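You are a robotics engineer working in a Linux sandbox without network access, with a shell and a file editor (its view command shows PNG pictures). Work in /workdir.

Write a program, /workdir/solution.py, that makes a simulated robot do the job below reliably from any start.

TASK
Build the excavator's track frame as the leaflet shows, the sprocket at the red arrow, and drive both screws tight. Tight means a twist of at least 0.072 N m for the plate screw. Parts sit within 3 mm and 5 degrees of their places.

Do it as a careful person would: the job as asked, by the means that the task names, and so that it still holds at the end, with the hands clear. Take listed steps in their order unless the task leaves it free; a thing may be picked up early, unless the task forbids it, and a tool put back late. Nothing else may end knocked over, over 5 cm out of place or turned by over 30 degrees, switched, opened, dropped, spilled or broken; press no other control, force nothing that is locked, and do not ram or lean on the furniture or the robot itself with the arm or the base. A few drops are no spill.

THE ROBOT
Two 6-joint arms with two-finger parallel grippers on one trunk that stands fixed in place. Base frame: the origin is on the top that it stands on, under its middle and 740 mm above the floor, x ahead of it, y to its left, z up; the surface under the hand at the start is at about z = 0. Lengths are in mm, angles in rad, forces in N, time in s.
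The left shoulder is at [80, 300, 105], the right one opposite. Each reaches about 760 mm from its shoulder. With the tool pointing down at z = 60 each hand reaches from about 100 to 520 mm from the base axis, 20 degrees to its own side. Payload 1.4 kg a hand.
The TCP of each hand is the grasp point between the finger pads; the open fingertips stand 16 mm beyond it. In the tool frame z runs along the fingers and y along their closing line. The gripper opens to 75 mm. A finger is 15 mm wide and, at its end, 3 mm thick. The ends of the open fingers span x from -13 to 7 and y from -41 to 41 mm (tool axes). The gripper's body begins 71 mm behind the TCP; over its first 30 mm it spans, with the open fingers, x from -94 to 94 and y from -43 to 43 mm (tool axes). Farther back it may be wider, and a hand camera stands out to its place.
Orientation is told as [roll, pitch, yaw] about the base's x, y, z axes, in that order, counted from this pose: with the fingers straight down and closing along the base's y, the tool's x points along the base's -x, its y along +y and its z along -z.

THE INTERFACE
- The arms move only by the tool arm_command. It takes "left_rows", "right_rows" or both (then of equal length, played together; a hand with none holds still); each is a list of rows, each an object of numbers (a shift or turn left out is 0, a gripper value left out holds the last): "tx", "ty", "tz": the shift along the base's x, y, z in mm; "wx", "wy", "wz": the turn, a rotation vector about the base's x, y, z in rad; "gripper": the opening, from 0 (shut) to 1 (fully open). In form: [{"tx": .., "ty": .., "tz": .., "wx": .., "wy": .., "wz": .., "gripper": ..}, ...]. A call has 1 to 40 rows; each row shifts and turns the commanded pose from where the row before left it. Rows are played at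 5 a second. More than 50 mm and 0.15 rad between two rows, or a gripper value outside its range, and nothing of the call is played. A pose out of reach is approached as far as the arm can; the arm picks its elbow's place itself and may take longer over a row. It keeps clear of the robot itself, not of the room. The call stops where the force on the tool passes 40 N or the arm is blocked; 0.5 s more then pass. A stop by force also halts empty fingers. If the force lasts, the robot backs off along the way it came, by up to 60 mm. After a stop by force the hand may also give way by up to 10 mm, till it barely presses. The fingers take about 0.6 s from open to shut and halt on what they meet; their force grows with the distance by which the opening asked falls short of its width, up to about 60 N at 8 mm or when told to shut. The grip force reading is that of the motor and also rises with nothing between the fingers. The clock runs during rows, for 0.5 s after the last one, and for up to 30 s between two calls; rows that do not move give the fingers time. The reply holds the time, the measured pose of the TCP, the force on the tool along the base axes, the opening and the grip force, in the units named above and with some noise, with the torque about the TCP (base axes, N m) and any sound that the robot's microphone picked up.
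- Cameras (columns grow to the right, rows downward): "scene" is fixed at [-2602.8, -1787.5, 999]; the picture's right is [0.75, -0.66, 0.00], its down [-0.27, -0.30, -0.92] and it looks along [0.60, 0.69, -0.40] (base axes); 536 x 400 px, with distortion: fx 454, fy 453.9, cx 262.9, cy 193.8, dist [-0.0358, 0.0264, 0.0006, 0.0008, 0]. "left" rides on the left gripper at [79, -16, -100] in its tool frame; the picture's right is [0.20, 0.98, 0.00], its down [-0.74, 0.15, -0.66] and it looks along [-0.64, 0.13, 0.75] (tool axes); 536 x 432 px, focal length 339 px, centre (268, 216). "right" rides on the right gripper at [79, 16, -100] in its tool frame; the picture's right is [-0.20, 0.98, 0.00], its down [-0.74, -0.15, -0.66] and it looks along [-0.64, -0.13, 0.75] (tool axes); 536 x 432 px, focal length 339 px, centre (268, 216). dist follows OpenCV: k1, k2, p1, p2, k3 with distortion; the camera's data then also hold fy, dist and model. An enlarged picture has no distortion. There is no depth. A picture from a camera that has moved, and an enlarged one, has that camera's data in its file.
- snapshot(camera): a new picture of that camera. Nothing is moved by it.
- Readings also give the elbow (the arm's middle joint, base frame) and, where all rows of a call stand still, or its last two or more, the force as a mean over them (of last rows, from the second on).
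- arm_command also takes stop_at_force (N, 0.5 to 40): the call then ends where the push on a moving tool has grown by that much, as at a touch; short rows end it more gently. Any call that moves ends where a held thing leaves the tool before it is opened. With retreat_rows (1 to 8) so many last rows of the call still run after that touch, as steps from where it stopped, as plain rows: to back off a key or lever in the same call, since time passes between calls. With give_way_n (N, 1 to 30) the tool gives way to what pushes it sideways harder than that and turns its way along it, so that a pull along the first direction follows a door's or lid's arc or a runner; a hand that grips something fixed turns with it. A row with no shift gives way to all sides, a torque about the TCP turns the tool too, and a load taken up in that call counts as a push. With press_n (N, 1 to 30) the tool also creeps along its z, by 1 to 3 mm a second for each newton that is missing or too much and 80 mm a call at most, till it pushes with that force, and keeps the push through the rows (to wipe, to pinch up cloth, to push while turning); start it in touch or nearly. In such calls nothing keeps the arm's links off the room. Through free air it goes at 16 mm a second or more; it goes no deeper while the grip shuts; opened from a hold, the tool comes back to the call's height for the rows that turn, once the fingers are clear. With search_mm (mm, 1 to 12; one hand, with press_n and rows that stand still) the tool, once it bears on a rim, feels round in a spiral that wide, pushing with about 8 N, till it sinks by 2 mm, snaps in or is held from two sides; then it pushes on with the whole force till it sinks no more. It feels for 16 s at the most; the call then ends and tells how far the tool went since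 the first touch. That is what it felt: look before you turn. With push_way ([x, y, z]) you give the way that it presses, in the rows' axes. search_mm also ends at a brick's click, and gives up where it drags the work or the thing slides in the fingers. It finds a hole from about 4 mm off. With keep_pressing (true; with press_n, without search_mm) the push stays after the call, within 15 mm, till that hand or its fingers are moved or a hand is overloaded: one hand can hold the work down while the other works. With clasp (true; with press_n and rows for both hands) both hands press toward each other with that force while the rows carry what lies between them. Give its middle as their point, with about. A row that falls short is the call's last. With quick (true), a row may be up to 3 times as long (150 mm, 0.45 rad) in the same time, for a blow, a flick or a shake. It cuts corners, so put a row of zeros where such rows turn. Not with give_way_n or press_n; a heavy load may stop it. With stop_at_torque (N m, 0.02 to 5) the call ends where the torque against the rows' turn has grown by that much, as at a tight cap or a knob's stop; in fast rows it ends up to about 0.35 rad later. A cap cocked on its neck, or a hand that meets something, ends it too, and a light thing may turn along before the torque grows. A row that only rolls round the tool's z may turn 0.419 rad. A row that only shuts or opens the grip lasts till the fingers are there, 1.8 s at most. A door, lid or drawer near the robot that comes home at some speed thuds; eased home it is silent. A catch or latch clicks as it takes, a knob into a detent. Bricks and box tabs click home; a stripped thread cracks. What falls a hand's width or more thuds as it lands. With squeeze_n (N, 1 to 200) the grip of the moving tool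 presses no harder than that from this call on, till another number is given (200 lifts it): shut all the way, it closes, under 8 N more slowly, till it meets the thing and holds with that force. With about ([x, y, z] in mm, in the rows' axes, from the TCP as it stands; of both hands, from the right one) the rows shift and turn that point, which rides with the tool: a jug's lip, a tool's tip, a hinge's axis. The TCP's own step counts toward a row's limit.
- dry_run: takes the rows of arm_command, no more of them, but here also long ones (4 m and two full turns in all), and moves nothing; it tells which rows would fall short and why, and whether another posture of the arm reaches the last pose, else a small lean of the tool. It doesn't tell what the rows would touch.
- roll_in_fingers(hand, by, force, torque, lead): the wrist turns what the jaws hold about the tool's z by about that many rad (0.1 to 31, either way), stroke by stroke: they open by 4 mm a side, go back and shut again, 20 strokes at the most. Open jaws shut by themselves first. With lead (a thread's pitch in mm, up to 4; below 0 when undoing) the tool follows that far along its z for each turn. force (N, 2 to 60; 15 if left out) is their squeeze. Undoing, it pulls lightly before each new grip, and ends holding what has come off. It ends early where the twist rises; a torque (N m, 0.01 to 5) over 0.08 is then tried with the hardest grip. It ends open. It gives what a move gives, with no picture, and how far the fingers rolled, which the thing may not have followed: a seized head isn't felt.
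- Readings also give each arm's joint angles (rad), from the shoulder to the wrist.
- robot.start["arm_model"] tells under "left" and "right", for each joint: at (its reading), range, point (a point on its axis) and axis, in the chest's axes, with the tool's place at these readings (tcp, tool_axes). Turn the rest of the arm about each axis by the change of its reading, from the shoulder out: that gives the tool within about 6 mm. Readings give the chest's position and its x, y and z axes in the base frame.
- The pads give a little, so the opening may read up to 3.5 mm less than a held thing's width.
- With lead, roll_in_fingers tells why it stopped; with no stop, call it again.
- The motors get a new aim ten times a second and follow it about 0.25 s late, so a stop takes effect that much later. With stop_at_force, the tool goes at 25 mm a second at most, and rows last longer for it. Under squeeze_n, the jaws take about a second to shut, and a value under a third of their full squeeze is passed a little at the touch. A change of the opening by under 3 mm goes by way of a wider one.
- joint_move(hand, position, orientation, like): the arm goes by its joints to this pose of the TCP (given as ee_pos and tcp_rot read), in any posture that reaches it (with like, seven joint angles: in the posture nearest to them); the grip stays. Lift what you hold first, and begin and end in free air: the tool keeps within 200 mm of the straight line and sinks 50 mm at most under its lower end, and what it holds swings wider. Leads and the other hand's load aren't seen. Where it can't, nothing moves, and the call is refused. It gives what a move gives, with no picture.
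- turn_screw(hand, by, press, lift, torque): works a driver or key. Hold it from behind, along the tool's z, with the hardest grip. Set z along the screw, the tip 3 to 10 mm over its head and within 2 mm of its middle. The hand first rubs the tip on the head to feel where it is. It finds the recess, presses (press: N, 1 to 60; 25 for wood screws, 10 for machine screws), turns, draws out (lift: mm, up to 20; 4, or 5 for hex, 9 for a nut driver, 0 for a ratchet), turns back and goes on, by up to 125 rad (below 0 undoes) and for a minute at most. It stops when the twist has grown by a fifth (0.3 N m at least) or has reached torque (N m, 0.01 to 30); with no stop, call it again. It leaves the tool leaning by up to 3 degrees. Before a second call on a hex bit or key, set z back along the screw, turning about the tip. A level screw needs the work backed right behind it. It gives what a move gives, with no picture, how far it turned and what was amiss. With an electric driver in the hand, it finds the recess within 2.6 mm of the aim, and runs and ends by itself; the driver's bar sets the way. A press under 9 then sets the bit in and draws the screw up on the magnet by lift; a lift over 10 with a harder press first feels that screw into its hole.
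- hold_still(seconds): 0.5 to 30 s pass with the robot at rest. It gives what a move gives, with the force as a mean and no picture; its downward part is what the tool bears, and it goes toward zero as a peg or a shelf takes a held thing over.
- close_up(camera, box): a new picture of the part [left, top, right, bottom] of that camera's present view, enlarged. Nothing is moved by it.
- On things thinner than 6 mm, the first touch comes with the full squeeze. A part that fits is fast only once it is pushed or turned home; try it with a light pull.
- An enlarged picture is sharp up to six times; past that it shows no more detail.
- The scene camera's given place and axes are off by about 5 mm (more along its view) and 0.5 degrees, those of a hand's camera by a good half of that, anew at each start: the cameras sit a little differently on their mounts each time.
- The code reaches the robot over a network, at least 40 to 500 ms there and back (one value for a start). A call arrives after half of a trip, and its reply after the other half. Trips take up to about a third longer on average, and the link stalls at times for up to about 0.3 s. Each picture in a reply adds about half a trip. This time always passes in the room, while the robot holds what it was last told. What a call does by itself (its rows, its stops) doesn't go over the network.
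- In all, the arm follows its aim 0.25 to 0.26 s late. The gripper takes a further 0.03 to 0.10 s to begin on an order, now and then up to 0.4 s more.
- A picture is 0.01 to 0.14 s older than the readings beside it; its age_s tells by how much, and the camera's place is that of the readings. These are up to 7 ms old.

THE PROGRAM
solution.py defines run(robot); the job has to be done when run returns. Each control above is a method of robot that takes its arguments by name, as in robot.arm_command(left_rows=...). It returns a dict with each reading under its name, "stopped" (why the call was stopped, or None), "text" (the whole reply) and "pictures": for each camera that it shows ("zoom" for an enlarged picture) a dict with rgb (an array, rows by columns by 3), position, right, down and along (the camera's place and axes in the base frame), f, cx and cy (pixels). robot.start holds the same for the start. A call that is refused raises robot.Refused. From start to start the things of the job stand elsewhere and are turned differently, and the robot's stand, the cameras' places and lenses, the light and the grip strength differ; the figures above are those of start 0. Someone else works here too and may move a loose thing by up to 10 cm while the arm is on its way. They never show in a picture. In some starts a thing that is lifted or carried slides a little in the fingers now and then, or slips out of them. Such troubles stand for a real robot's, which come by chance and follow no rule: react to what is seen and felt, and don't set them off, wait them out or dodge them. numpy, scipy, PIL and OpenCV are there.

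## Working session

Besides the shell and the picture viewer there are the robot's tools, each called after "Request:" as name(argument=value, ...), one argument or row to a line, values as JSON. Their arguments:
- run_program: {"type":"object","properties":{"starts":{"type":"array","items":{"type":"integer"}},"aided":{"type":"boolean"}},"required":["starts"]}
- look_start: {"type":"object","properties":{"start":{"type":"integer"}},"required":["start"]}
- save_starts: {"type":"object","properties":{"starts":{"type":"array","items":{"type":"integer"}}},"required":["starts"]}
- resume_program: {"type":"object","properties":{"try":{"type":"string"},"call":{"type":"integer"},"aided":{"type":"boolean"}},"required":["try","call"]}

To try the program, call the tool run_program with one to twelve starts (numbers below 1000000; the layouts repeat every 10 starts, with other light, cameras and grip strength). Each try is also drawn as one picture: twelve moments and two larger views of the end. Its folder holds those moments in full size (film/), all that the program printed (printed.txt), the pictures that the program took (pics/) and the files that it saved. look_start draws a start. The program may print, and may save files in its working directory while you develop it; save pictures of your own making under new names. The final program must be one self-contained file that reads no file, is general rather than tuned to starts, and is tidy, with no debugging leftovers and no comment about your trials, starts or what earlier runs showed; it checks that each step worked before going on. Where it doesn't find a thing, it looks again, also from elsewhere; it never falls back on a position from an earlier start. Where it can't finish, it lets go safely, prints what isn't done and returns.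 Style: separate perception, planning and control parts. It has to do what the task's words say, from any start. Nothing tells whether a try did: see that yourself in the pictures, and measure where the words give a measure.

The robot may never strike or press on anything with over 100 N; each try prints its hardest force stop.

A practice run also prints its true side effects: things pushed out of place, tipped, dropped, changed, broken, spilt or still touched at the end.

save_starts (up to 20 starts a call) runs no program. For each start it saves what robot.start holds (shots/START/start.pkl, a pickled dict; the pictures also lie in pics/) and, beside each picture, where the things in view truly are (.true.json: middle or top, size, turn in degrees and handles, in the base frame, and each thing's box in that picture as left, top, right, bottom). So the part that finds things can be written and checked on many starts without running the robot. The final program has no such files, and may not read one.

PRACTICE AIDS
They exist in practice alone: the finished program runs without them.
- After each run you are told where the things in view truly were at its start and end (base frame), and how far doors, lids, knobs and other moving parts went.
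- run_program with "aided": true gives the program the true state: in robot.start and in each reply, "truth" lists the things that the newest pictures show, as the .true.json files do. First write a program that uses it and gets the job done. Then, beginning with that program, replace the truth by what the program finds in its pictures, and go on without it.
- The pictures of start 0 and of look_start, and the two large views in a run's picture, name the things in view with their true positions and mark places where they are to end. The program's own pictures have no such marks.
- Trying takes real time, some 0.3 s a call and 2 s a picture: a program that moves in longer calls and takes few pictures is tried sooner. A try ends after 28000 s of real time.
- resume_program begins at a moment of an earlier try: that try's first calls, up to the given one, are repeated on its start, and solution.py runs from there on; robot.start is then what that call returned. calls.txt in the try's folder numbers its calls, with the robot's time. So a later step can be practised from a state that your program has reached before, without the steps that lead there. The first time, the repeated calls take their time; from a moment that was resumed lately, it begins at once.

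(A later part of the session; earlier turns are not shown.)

Request:
run_program(
  starts=[20,11,12],
  aided=true,
)

```text
start 20: the program ran to its end; ended at 1750 s after 1557 calls; force stops 0; side effects: none; picture: runs/031_start20/film.png
truly, at the start (base frame, mm): track frame middle [248.0, -177.0, 18.0], turned -95.0 degrees; idler wheel middle [312.0, -535.0, 10.0], turned -172.0 degrees; side plate middle [435.0, -186.0, 16.0], turned -93.0 degrees; plate screw middle [510.0, -309.0, 8.0], turned 112.0 degrees; plate screw middle [495.0, -361.0, 8.0], turned 136.0 degrees; screw block middle [430.0, -395.0, 10.0], turned -90.0 degrees; plate rest middle [435.0, -186.0, 7.0], turned -93.0 degrees; track frame leaflet middle [638.0, -263.0, 133.0], turned -92.0 degrees; electric cross screwdriver middle [470.0, -529.0, 159.0], turned -93.0 degrees; electric cross screwdriver shaft middle [470.0, -529.0, 55.0], turned to -0.0 degrees (shut 0.0, open 360.0); tool block middle [468.0, -571.0, 35.0], turned -93.0 degrees; box of track bolts middle [700.0, 283.0, 29.0], turned -89.0 degrees; cross screwdriver middle [466.0, -612.0, 101.0], turned -93.0 degrees; box of shims middle [708.0, 147.0, 25.0], turned -88.0 degrees
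truly, at the end (base frame, mm): track frame middle [250.0, -177.0, 18.0], turned -95.0 degrees; idler wheel middle [237.0, -298.0, 18.0], turned -157.0 degrees; track roller middle [230.0, -152.0, 17.0], turned 161.0 degrees; carrier roller middle [276.0, -109.0, 17.0], turned -1.0 degrees; side plate middle [250.0, -177.0, 31.0], turned -95.0 degrees; plate screw middle [262.0, -148.0, 29.0], turned -114.0 degrees; electric cross screwdriver middle [470.0, -529.0, 159.0], turned -93.0 degrees; way bar (green end pushed in: it drives in; red: o middle [465.0, -529.0, 108.0], slid to 5.0 (shut -5.0, open 5.0); cross screwdriver middle [466.0, -612.0, 101.0], turned -93.0 degrees; electric cross screwdriver shaft middle [470.0, -529.0, 55.0], turned to -0.0 degrees (shut 0.0, open 360.0); screw block middle [430.0, -395.0, 10.0], turned -90.0 degrees; tool block middle [468.0, -571.0, 35.0], turned -93.0 degrees; plate rest middle [434.0, -186.0, 7.0], turned -93.0 degrees
truly, parts that move: electric cross screwdriver shaft turns from 0 (shut) to 360 (open) degrees: -0 at the start, -0 to -0 on the way, -0 at the end; way bar (green end pushed in: it drives in; red: o slides from -5 (shut) to 5 (open) mm: 5 at the start, 5 to 5 on the way, 5 at the end
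 0.4 yaw -94.8 share 0.89 n 136
    fit_on_pin plate screw off [-0.2  0.2 -0.9] lean 1.4 share 0.83 n 71
  ! right 1652.6 stopped in row 3 (right hand): the torque grew by the amount asked; the commanded pose is now the measured one ['stopped in row 3 (right hand): the torque grew by the amount asked; the commanded pose is now the measured one']
    twirl stop True twist -0.1 opening 7.3
[226][227]    fit_lying side plate [ 249.5 -177.    29.4] lean 0.3 yaw -95.0 share 0.93 n 142
    fit_on_pin plate screw off [-0.2  0.2 -0.9] lean 1.3 share 0.78 n 67
== 16 trying screw 1 once more call 1468 sim 1658.4 real 2785
    plan_stroke 3.30
[228]    fit_lying side plate [ 248.9 -176.3   29. ] lean 0.4 yaw -94.9 share 0.93 n 159
[229][230]    fit_lying side plate [ 249.5 -176.6   29.1] lean 0.3 yaw -95.0 share 0.89 n 170
    fit_on_pin plate screw off [-0.3  0.2 -1. ] lean 1.4 share 0.85 n 73
  ! right 1681.6 stopped in row 3 (right hand): the torque grew by the amount asked; the commanded pose is now the measured one ['stopped in row 3 (right hand): the torque grew by the amount asked; the commanded pose is now the measured one']
    twirl stop True twist -0.12 opening 7.6
[231][232]    fit_lying side plate [ 249.2 -176.1   29.4] lean 0.3 yaw -94.8 share 0.88 n 168
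    fit_on_pin plate screw off [-0.3  0.1 -0.9] lean 1.3 share 0.84 n 72
    twirl stop False twist 0.1 opening 8.1
[233][234]    fit_lying side plate [ 249.4 -176.6   29.2] lean 0.3 yaw -95.0 share 0.87 n 162
    fit_on_pin plate screw off [-0.3  0.1 -0.9] lean 1.3 share 0.84 n 72
  ! right 1726.2 stopped in row 2 (right hand): the torque grew by the amount asked; the commanded pose is now the measured one ['stopped in row 2 (right hand): the torque grew by the amount asked; the commanded pose is now the measured one']
    twirl stop True twist -0.13 opening 7.3
[235][236]    fit_lying side plate [ 249.2 -176.2   29.1] lean 0.3 yaw -95.0 share 0.88 n 169
    fit_on_pin plate screw off [-0.3  0.1 -0.9] lean 1.5 share 0.80 n 69
  ! right 1735.3 stopped in row 3 (right hand): the torque grew by the amount asked; the commanded pose is now the measured one ['stopped in row 3 (right hand): the torque grew by the amount asked; the commanded pose is now the measured one']
    twirl stop True twist -0.06 opening 7.3
[237][238]    fit_lying side plate [ 249.7 -176.5   29.2] lean 0.2 yaw -95.0 share 0.88 n 167
    fit_on_pin plate screw off [-0.3  0.1 -0.9] lean 1.4 share 0.78 n 67
UNDONE [] sim 1750.4 real 2995

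start 11: the program ran to its end; ended at 1506 s after 1281 calls; force stops 0; side effects: none; picture: runs/031_start11/film.png
truly, at the start (base frame, mm): track frame middle [286.0, -166.0, 18.0], turned -48.0 degrees; idler wheel middle [367.0, -391.0, 10.0], turned 122.0 degrees; track roller middle [502.0, -364.0, 12.0], turned -162.0 degrees; side plate middle [393.0, -31.0, 16.0], turned -55.0 degrees; plate screw middle [545.0, -101.0, 8.0], turned -57.0 degrees; plate screw middle [465.0, -228.0, 8.0], turned 77.0 degrees; box of shims middle [326.0, 393.0, 25.0], turned -43.0 degrees; screw block middle [513.0, -187.0, 10.0], turned -45.0 degrees; box of track bolts middle [225.0, 483.0, 29.0], turned -44.0 degrees; way bar (green end pushed in: it drives in; red: o middle [637.0, -254.0, 108.0], slid to 5.0 (shut -5.0, open 5.0); electric cross screwdriver middle [640.0, -250.0, 159.0], turned -28.0 degrees; electric cross screwdriver shaft middle [640.0, -249.0, 55.0], turned to -0.0 degrees (shut 0.0, open 360.0); tool block middle [677.0, -268.0, 35.0], turned -28.0 degrees; cross screwdriver middle [714.0, -287.0, 101.0], turned -28.0 degrees; track frame leaflet middle [571.0, 96.0, 133.0], turned -44.0 degrees
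truly, at the end (base frame, mm): track frame middle [287.0, -165.0, 18.0], turned -48.0 degrees; idler wheel middle [366.0, -257.0, 18.0], turned 101.0 degrees; side plate middle [287.0, -165.0, 31.0], turned -48.0 degrees; plate screw middle [275.0, -136.0, 29.0], turned 15.0 degrees; box of track bolts middle [225.0, 483.0, 29.0], turned -44.0 degrees; box of shims middle [326.0, 393.0, 25.0], turned -43.0 degrees
truly, parts that move: way bar (green end pushed in: it drives in; red: o slides from -5 (shut) to 5 (open) mm: 5 at the start, 5 to 5 on the way, 5 at the end; electric cross screwdriver shaft turns from 0 (shut) to 360 (open) degrees: -0 at the start, -0 to -0 on the way, -0 at the end
 yaw -48.2 share 0.92 n 141
    fit_on_pin plate screw off [-0.2  0.3  0.2] lean 1.6 share 0.77 n 68
    twirl stop False twist 0.06 opening 7.8
[203][204]    fit_lying side plate [ 286.2 -165.2   29.5] lean 0.2 yaw -48.1 share 0.90 n 137
    fit_on_pin plate screw off [-0.2  0.3 -0.1] lean 1.5 share 0.65 n 56
  ! right 1446.7 stopped in row 23 (right hand): the torque grew by the amount asked; the commanded pose is now the measured one ['stopped in row 23 (right hand): the torque grew by the amount asked; the commanded pose is now the measured one']
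    twirl stop True twist -0.07 opening 7.6
[205][206]    fit_lying side plate [ 286.1 -164.9   29.5] lean 0.2 yaw -48.1 share 0.88 n 134
    fit_on_pin plate screw off [-0.2  0.3 -0.5] lean 1.6 share 0.73 n 63
  ! right 1463.0 stopped in row 6 (right hand): the torque grew by the amount asked; the commanded pose is now the measured one ['stopped in row 6 (right hand): the torque grew by the amount asked; the commanded pose is now the measured one']
    twirl stop True twist -0.01 opening 7.8
[207][208]    fit_lying side plate [ 286.4 -165.7   29.6] lean 0.2 yaw -48.2 share 0.89 n 134
    fit_on_pin plate screw off [-0.2  0.3 -0.6] lean 1.6 share 0.76 n 65
== 16 trying screw 1 once more call 1246 sim 1469.2 real 2664
    plan_stroke 3.30
[209]    fit_lying side plate [ 286.7 -165.7   29.6] lean 0.2 yaw -48.3 share 0.94 n 116
[210][211]    fit_lying side plate [ 286.4 -165.5   29.5] lean 0.2 yaw -48.2 share 0.89 n 119
    fit_on_pin plate screw off [-0.3  0.2 -0.5] lean 1.5 share 0.72 n 62
  ! right 1480.9 stopped in row 3 (right hand): the torque grew by the amount asked; the commanded pose is now the measured one ['stopped in row 3 (right hand): the torque grew by the amount asked; the commanded pose is now the measured one']
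    twirl stop True twist -0.08 opening 7.6
[212][213]    fit_lying side plate [ 286.4 -165.3   29.6] lean 0.3 yaw -48.0 share 0.90 n 120
    fit_on_pin plate screw off [-0.2  0.2 -0.5] lean 1.5 share 0.80 n 69
  ! right 1490.7 stopped in row 3 (right hand): the torque grew by the amount asked; the commanded pose is now the measured one ['stopped in row 3 (right hand): the torque grew by the amount asked; the commanded pose is now the measured one']
    twirl stop True twist -0.08 opening 7.2
[214][215]    fit_lying side plate [ 286.2 -165.3   29.4] lean 0.2 yaw -48.2 share 0.89 n 120
    fit_on_pin plate screw off [-0.2  0.2 -0.4] lean 1.4 share 0.78 n 67
UNDONE [] sim 1506.0 real 2724

start 12: the program ran to its end; ended at 1587 s after 1354 calls; force stops 0; side effects: none; picture: runs/031_start12/film.png
truly, at the start (base frame, mm): track frame middle [301.0, -142.0, 18.0], turned 141.0 degrees; axle bush middle [282.0, 185.0, 12.0], turned 131.0 degrees; idler wheel middle [571.0, -475.0, 10.0], turned 10.0 degrees; track roller middle [374.0, -396.0, 12.0], turned -57.0 degrees; side plate middle [355.0, -63.0, 16.0], turned -45.0 degrees; plate screw middle [449.0, -193.0, 8.0], turned 60.0 degrees; box of shims middle [326.0, 393.0, 25.0], turned -43.0 degrees; screw block middle [513.0, -187.0, 10.0], turned -45.0 degrees; box of track bolts middle [225.0, 483.0, 29.0], turned -44.0 degrees; way bar (green end pushed in: it drives in; red: o middle [628.0, -284.0, 108.0], slid to 5.0 (shut -5.0, open 5.0); electric cross screwdriver middle [629.0, -280.0, 159.0], turned -19.0 degrees; electric cross screwdriver shaft middle [629.0, -279.0, 55.0], turned to -0.0 degrees (shut 0.0, open 360.0); tool block middle [669.0, -292.0, 35.0], turned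 -19.0 degrees; cross screwdriver middle [708.0, -306.0, 101.0], turned -19.0 degrees; track frame leaflet middle [610.0, 49.0, 133.0], turned -45.0 degrees
truly, at the end (base frame, mm): track frame middle [302.0, -140.0, 18.0], turned 140.0 degrees; axle bush middle [209.0, -61.0, 17.0], turned 13.0 degrees; side plate middle [302.0, -140.0, 31.0], turned 140.0 degrees; plate screw middle [319.0, -167.0, 29.0], turned 44.0 degrees; box of track bolts middle [225.0, 483.0, 29.0], turned -44.0 degrees; box of shims middle [326.0, 393.0, 25.0], turned -43.0 degrees
truly, parts that move: way bar (green end pushed in: it drives in; red: o slides from -5 (shut) to 5 (open) mm: 5 at the start, 5 to 5 on the way, 5 at the end; electric cross screwdriver shaft turns from 0 (shut) to 360 (open) degrees: -0 at the start, -0 to -0 on the way, -0 at the end
 yaw 140.4 share 0.82 n 108
    fit_on_pin plate screw off [-0.1  0.3 -0.8] lean 1.4 share 0.71 n 61
  ! right 1503.7 stopped in row 21 (right hand): the torque grew by the amount asked; the commanded pose is now the measured one ['stopped in row 21 (right hand): the torque grew by the amount asked; the commanded pose is now the measured one']
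    twirl stop True twist -0.08 opening 7.5
[212][213]    fit_lying side plate [ 300.7 -138.9   29.6] lean 0.2 yaw 140.6 share 0.81 n 108
    fit_on_pin plate screw off [-0.1  0.3 -0.9] lean 1.3 share 0.78 n 67
  ! right 1517.5 stopped in row 4 (right hand): the torque grew by the amount asked; the commanded pose is now the measured one ['stopped in row 4 (right hand): the torque grew by the amount asked; the commanded pose is now the measured one']
    twirl stop True twist -0.03 opening 7.5
[214][215]    fit_lying side plate [ 301.3 -139.3   29.6] lean 0.2 yaw 140.3 share 0.81 n 105
    fit_on_pin plate screw off [-0.2  0.2 -0.7] lean 0.9 share 0.76 n 65
== 16 trying screw 1 once more call 1303 sim 1523.4 real 2705
    plan_stroke 3.30
[216]    fit_lying side plate [ 301.5 -139.8   29.3] lean 0.1 yaw 140.2 share 0.87 n 142
[217][218]    fit_lying side plate [ 301.3 -139.3   29.5] lean 0.2 yaw 140.3 share 0.83 n 150
    fit_on_pin plate screw off [ 0.1  0.4 -0.9] lean 1.6 share 0.78 n 67
    twirl stop False twist 0.07 opening 8.0
[219][220]    fit_lying side plate [ 301.5 -139.4   29.5] lean 0.3 yaw 140.2 share 0.86 n 156
    fit_on_pin plate screw off [ 0.1  0.4 -0.9] lean 1.8 share 0.76 n 65
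  ! right 1558.5 stopped in row 3 (right hand): the torque grew by the amount asked; the commanded pose is now the measured one ['stopped in row 3 (right hand): the torque grew by the amount asked; the commanded pose is now the measured one']
    twirl stop True twist -0.12 opening 7.8
[221][222]    fit_lying side plate [ 301.4 -139.6   29.9] lean 0.3 yaw 140.1 share 0.83 n 151
    fit_on_pin plate screw off [ 0.1  0.3 -0.8] lean 1.7 share 0.74 n 64
  ! right 1572.4 stopped in row 5 (right hand): the torque grew by the amount asked; the commanded pose is now the measured one ['stopped in row 5 (right hand): the torque grew by the amount asked; the commanded pose is now the measured one']
    twirl stop True twist -0.03 opening 7.8
[223][224]    fit_lying side plate [ 301.7 -139.7   29.9] lean 0.3 yaw 140.1 share 0.84 n 152
    fit_on_pin plate screw off [ 0.   0.3 -0.8] lean 1.6 share 0.78 n 67
UNDONE [] sim 1587.0 real 2890
```

```bash
cd /workdir; ls; ls runs | tail -8; wc -l src/*; cat runs/031_start20/printed.txt | head -150
```

```text
dev
pics
runs
shots
solution.py
src
start0
027_start13
027_start15
028_start5
029_start5
030_start5
031_start11
031_start12
031_start20
      0 src/__pycache__
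    131 src/a_geometry.py
    288 src/b_shapes.py
    147 src/c_arm.py
    275 src/d_fit.py
    207 src/e_scene.py
    310 src/f_plan.py
    213 src/g_hand.py
    223 src/h_bench.py
    460 src/i_job.py
   2254 total
== 0 finding the frame and the parts call 0 sim 0.0 real 0
  prepare right
[0][1][2][3][4][5]    learn [0.3 0.7 0.4 1.1 0.3 0.8 0.3 0.3] ['[ 433.9 -187.2   14. ] lean 0.0 yaw -93.6', '[ 247.4 -178.5    0. ] lean 0.0 yaw -95.4'] base [-6.9 -0.6  0. ]
[6][7][8][9][10][11][12][13]    learn [0.2 0.8 0.4 1.1 0.3 0.8 0.3 0.6 0.7 0.4 0.5 0.5 0.3 0.9 0.6 1. ] ['[ 434.1 -186.7   14. ] lean 0.0 yaw -93.6', '[ 247.5 -177.4    0. ] lean 0.0 yaw -95.4'] base [-6.7 -0.4  0.6]
[14][15][16][17][18]    learn [0.1 0.8 0.4 1.1 0.3 0.9 0.3 0.7 0.9 0.3 0.5 0.5 0.4 0.9 0.6 1.  0.2 0.8 0.7 0.3 0.4] ['[ 433.9 -186.8   14. ] lean 0.0 yaw -93.5', '[ 247.6 -177.6    0. ] lean 0.0 yaw -95.5'] base [-7.  -0.4  0.6]
[19][20]    identify track roller [285.  166.3  -0.3] lean 0.1 yaw -0.0
[21]    identify track roller [356.6 197.9  -0.4] lean 0.1 yaw -0.0
[22]    identify carrier roller [ 68.4 150.5   0.3] lean 0.1 yaw -0.0
[23][24]    identify drive sprocket [346.3 -50.2  -0.1] lean 0.1 yaw 9.4
[25]    identify none at [ -66. -240.   10.]
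[26][27]    identify plate screw [ 493.9 -362.8   -0.6] lean 0.2 yaw 0.0
[28]    identify plate screw [ 509.3 -310.8   -0.6] lean 0.2 yaw 0.0
[29]    identify none at [ 450. -359.   10.]
[30][31]    identify none at [ 429. -384.   10.]
[32]    identify axle bush [ 352.5 -135.8   -0.4] lean 0.2 yaw 0.0
[33]    identify axle bush [ 338.  -205.1   -0.2] lean 0.2 yaw -0.0
[34]    identify none at [ 429. -428.   10.]
[35][36]    identify none at [ 549. -231.   10.]
[37]    identify none at [ 429. -384.   10.]
[38]    identify none at [ 579. -707.   10.]
[39]    identify none at [ 547. -167.   10.]
[40]    identify idler wheel [ 310.2 -535.4   -0.1] lean 0.1 yaw 0.0
[41]    identify track roller [ 174.9 -329.3   -0.7] lean 0.1 yaw -0.0
[42]    identify track roller [ 307.6 -372.4   -0.8] lean 0.1 yaw -0.0
[43]    identify none at [ 428. -427.   10.]
[44]    identify none at [ 298. -436.   10.]
[45]    identify none at [ 538. -269.   10.]
[46][47]    identify none at [ 427. -390.   10.]
[48]    identify none at [ -71. -760.   10.]
[49]    identify none at [ 422. -432.   10.]
[50]    identify carrier roller [ 296.2 -437.7   -0.3] lean 0.3 yaw 0.0
[51]    identify none at [ -61. -715.   10.]
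[52]    identify none at [ 453. -428.   10.]
== 1 fitting part 1 (axle bush) call 157 sim 168.3 real 174
    direct_route right [ 353. -136.   11.] lies False pick q [ 0.5   0.5   1.6   1.07  1.54 -0.07] gap 31 tilt 0.00 put q [ 0.87  0.41  1.71  1.06  1.53 -0.08] gap 12 at [257. -56.  30.]
[53]    fit_lying axle bush [ 353.  -136.4   -0.4] lean 0.2 yaw -0.1 share 0.88 n 135
[54]    fit_lying axle bush [ 353.2 -136.5   -0.6] lean 0.3 yaw -0.1 share 0.91 n 139
    lower left -0.5 miss [0.9 0.6 0.5] F -1.2
    grip opening 11.1
[55]    fit_held axle bush moved [-0.4 -0.2 -0.9] lean 0.3 share 0.88 n 72
[56]    fit_lying track frame [ 248.1 -178.1    0.1] lean 0.0 yaw -95.7 share 0.91 n 153
[57]    fit_held axle bush moved [ 0.3  0.1 -0.7] lean 0.8 share 0.92 n 78
[58]    fit_lying track frame [ 247.2 -177.5   -0. ] lean 0.1 yaw -95.5 share 0.87 n 135
    lower left -0.3 miss [-0.  -0.4  0.3] F 0.9
    lower left -0.0 miss [-0.6  0.2  0. ] F 4.1
[59]    fit_on_pin axle bush off [-0.5  0.1  0.3] lean 0.3 share 0.77 n 119
== 2 fitting part 2 (axle bush) call 226 sim 246.7 real 263
    direct_route right [ 338. -205.   11.] lies False pick q [ 0.32  0.36  1.82  1.01  1.54 -0.06] gap 41 tilt 0.00 put q [ 0.01 -0.08  2.3   0.97  1.55 -0.05] gap 10 at [ 234. -299.   30.]
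[60]    fit_lying axle bush [ 338.4 -205.5   -0.6] lean 0.3 yaw -0.0 share 0.87 n 133
[61]    fit_lying axle bush [ 339.  -206.5   -0.4] lean 0.3 yaw 0.0 share 0.93 n 142
    lower left 0.1 miss [ 0.9 -0.3 -0.1] F -0.3
    grip opening 10.8
[62]    fit_held axle bush moved [ 0.3 -0.1 -0.6] lean 0.3 share 0.94 n 89
[63]    fit_lying track frame [ 247.7 -177.5   -0.2] lean 0.1 yaw -95.4 share 0.95 n 169
[64]    fit_held axle bush moved [ 0.   0.  -0.1] lean 0.1 share 0.98 n 92
[65]    fit_lying track frame [ 248.1 -177.9   -0.3] lean 0.1 yaw -95.5 share 0.97 n 157
    lower left -0.9 miss [-0.3 -0.6  0.9] F 1.6
    lower left 0.2 miss [-0.2  0.5 -0.2] F 1.8
[66]    fit_on_pin axle bush off [-0.4  0.5  0.1] lean 0.4 share 0.77 n 119
== 3 fitting part 3 (drive sprocket) call 288 sim 303.8 real 333
    direct_route right [346. -50.  10.] lies False pick q [ 0.7   0.66  1.32  1.19  1.53 -0.07] gap 49 tilt 0.00 put q [ 0.87  0.4   1.69  1.08  1.53 -0.08] gap 20 at [258. -56.  38.]
[67]    fit_lying drive sprocket [347.6 -50.6  -0.9] lean 0.1 yaw 9.3 share 0.94 n 180
[68]    fit_lying drive sprocket [347.2 -49.3  -0.1] lean 0.1 yaw 9.4 share 0.91 n 166
    lower left -0.2 miss [ 0.4 -0.1  0.2] F 0.2
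    grip opening 23.2
  ! right 326.2 stopped in row 7 (right hand): the held thing left the tool; the commanded pose is now the measured one ['stopped in row 7 (right hand): the held thing left the tool; the commanded pose is now the measured one']
Setback in fitting part 3 (drive sprocket): the right arm stopped: stopped in row 7 (right hand): the held thing left the tool; the commanded pose is now the measured one
[69]    find_again [ 248.  -178.2    0. ] lean 0.0 yaw -95.6
[70]    find_again [ 434.  -187.4   14. ] lean 0.1 yaw -93.6
[71][72]    identify drive sprocket [348.6 -47.6   0.3] lean 0.1 yaw -12.4
    direct_route right [349. -48.  10.] lies False pick q [ 0.7   0.68  1.29  1.2   1.53 -0.07] gap 48 tilt 0.00 put q [ 0.87  0.4   1.69  1.08  1.53 -0.08] gap 20 at [258. -57.  38.]
[73]    fit_lying drive sprocket [349.4 -48.1   0.2] lean 0.1 yaw -12.2 share 0.96 n 183
[74]    fit_lying drive sprocket [348.7 -47.3   0.2] lean 0.1 yaw -12.3 share 0.93 n 167
    lower left -0.8 miss [0.1 0.  0.8] F -1.4
    grip opening 23.2
  ! right 375.2 stopped in row 7 (right hand): the held thing left the tool; the commanded pose is now the measured one ['stopped in row 7 (right hand): the held thing left the tool; the commanded pose is now the measured one']
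Setback in fitting part 3 (drive sprocket): the right arm stopped: stopped in row 7 (right hand): the held thing left the tool; the commanded pose is now the measured one
[75]    find_again [ 247.9 -178.3    0. ] lean 0.0 yaw -95.6
[76]    find_again [ 434.2 -187.3   13.8] lean 0.0 yaw -93.7
[77][78]    identify drive sprocket [317.6 -27.1   0.4] lean 0.1 yaw -12.6
    direct_route right [318. -27.  10.] lies False pick q [ 0.8   0.64  1.35  1.18  1.53 -0.07] gap 49 tilt 0.00 put q [ 0.87  0.4   1.69  1.09  1.53 -0.08] gap 20 at [258. -57.  38.]
[79]    fit_lying drive sprocket [318.4 -27.7  -0.3] lean 0.0 yaw -12.5 share 0.95 n 180
[80]    fit_lying drive sprocket [318.5 -27.9   0. ] lean 0.1 yaw -12.7 share 0.92 n 163
    lower left -0.2 miss [ 0.3 -0.2  0.2] F 1.5
    grip opening 23.5
[81]    fit_held drive sprocket moved [-1.6 -0.2 -0.2] lean 0.4 share 0.91 n 136
[82]    fit_lying track frame [ 247.5 -177.8    0.1] lean 0.4 yaw -95.7 share 0.92 n 163
[83]    fit_held drive sprocket moved [-0. -0.  0.] lean 0.3 share 0.93 n 139
[84]    fit_lying track frame [ 247.4 -177.8    0.2] lean 0.6 yaw -95.7 share 0.89 n 161
    lower left -0.6 miss [-0.5  0.   0.6] F 0.8
    lower left 0.2 miss [ 0.   0.2 -0.2] F 2.0
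[85]    fit_on_pin drive sprocket off [-0.5 -0.4  1.1] lean 0.1 share 0.92 n 171
== 4 fitting part 4 (idler wheel) call 432 sim 461.8 real 524
    direct_route right [ 310. -535.   10.] lies False pick q [-0.82  0.48  1.64  1.05  1.57  0.67] gap 25 tilt 0.00 put q [-0.21 -0.2   2.41  0.98  1.56  1.04] gap 14 at [ 233. -299.   28.]
[86]    fit_lying idler wheel [ 309.5 -537.3   -0.8] lean 0.1 yaw -0.0 share 0.84 n 132
[87]    fit_lying idler wheel [ 309.7 -537.7   -0.4] lean 0.0 yaw -0.0 share 0.90 n 146
    lower left -0.8 miss [ 1.1 -1.   0.8] F -0.7
    grip opening 51.8
[88]    fit_held idler wheel moved [ 1.3 -0.2  0.5] lean 0.5 share 0.87 n 132
[89]    fit_lying track frame [ 247.7 -177.7    0. ] lean 0.1 yaw -95.5 share 0.96 n 74
[90]    fit_held idler wheel moved [-0.  0.  0.] lean 0.4 share 0.85 n 128
[91]    fit_lying track frame [ 248.  -177.4    0.2] lean 0.2 yaw -95.4 share 0.93 n 69
    lower left -0.7 miss [0.1 0.1 0.7] F 1.2
    lower left 0.3 miss [ 0.1  0.4 -0.3] F 0.6
[92]    fit_on_pin idler wheel off [-0.4  0.4 -0.2] lean 0.4 share 0.90 n 140
== 5 fitting part 5 (track roller) call 492 sim 523.4 real 604
    direct_route right [ 308. -372.   11.] lies False pick q [-0.27  0.23  1.98  0.97  1.56 -0.04] gap 33 tilt 0.00 put q [ 0.85  0.21  1.97  0.99  1.53 -0.3 ] gap 12 at [ 234. -107.   31.]
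[93]    fit_lying track roller [ 308.4 -374.    -0.7] lean 0.0 yaw 0.0 share 0.91 n 117
[94]    fit_lying track roller [ 308.4 -374.2   -0.5] lean 0.0 yaw 0.0 share 0.90 n 120
    lower left -0.0 miss [ 0.5 -0.6  0. ] F 0.8
    grip opening 23.2
[95]    fit_held track roller moved [-0.4 -0.2 -0.9] lean 0.3 share 0.88 n 91
[96]    fit_lying track frame [ 247.7 -177.2   -0.3] lean 0.1 yaw -95.2 share 0.96 n 153
[97]    fit_held track roller moved [ 0.1  0.  -0.2] lean 0.2 share 0.95 n 95
[98]    fit_lying track frame [ 247.3 -177.1   -0. ] lean 0.2 yaw -95.3 share 0.96 n 134
    lower left 0.3 miss [-0.6 -0.4 -0.3] F 1.4
    lower left -0.0 miss [-0.5  0.2  0. ] F 1.6
[99]    fit_on_pin track roller off [-0.3 -0.   0.3] lean 0.1 share 0.89 n 115
== 6 fitting part 6 (track roller) call 564 sim 589.0 real 681
    direct_route right [ 175. -329.   11.] lies False pick q [ 0.02 -0.39  2.54  1.03  1.55 -0.83] gap 15 tilt 0.00 put q [0.58 0.05 2.16 0.97 1.54 0.59] gap 11 at [ 229. -152.   31.]
[100]    fit_lying track roller [ 175.9 -329.3   -0.4] lean 0.1 yaw 0.1 share 0.91 n 118
[101]    fit_lying track roller [ 176.  -329.8   -0.3] lean 0.1 yaw 0.1 share 0.87 n 116
    lower left -0.1 miss [-0.1 -0.8  0.1] F 1.9
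    grip opening 22.7
[102]    fit_held track roller moved [-1.4 -0.2  0.1] lean 0.3 share 0.84 n 90
[103]    fit_lying track frame [ 247.6 -177.4    0.2] lean 0.1 yaw -95.3 share 0.95 n 230
[104]    fit_held track roller moved [-0. -0.  0.] lean 0.1 share 0.91 n 97
[105]    fit_lying track frame [ 248.  -177.4    0. ] lean 0.1 yaw -95.6 share 0.94 n 225
    lower left -0.1 miss [ 0.2 -0.1  0.1] F 0.0
    lower left 0.3 miss [-0.7  0.1 -0.3] F 0.7
[106]    fit_on_pin track roller off [-0.2 -0.5 -0.1] lean 0.1 share 0.86 n 113
== 7 fitting part 7 (track roller) call 622 sim 642.6 real 751
    direct_route right [285. 166.  11.] lies False pick q [0.93 0.88 1.03 1.15 1.24 1.86] gap 37 tilt 0.30 put q [ 0.85  0.14  2.16  1.1   1.74 -0.78] gap 11 at [ 225. -194.   30.]
[107]    fit_lying track roller [286.8 165.5  -0.5] lean 0.2 yaw 0.1 share 0.88 n 105
[108]    fit_lying track roller [286.1 166.6   0.3] lean 0.2 yaw 0.0 share 0.92 n 108
    lower left -1.4 miss [-0.   0.   1.4] F 0.9
    grip opening 22.7
[109]    fit_held track roller moved [ 0.2 -0.2  2.2] lean 0.6 share 0.92 n 87
[110]    fit_lying track frame [ 247.7 -176.9   -0.1] lean 0.1 yaw -95.2 share 0.93 n 177
[111]    fit_held track roller moved [-0. -0.  0.] lean 0.3 share 0.88 n 84
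[112]    fit_lying track frame [ 248.2 -177.5    0.1] lean 0.1 yaw -95.4 share 0.93 n 158
    lower left -0.4 miss [-0.6 -0.4  0.4] F -0.3
    lower left -0.4 miss [-0.6 -0.3  0.4] F 1.3
[113]    fit_on_pin track roller off [-0.5  0.3  0.3] lean 0.2 share 0.87 n 104
== 8 fitting part 8 (track roller) call 689 sim 707.2 real 833
    direct_route right [357. 198.  11.] lies False pick q [ 1.02  0.88  1.01  0.66  1.52 -0.06] gap 50 tilt 0.60 put q [-0.06 -0.27  2.47  1.07  0.96 -1.78] gap 12 at [ 221. -253.   28.]
[114]    fit_lying track roller [356.1 198.8   0.8] lean 0.3 yaw -0.1 share 0.91 n 129
[115]    fit_lying track roller [356.8 198.6   0.2] lean 0.3 yaw -0.1 share 0.87 n 123
    lower left -2.6 miss [0.1 0.8 2.6] F 0.4
    grip opening 23.2wc: src/__pycache__: Is a directory
```

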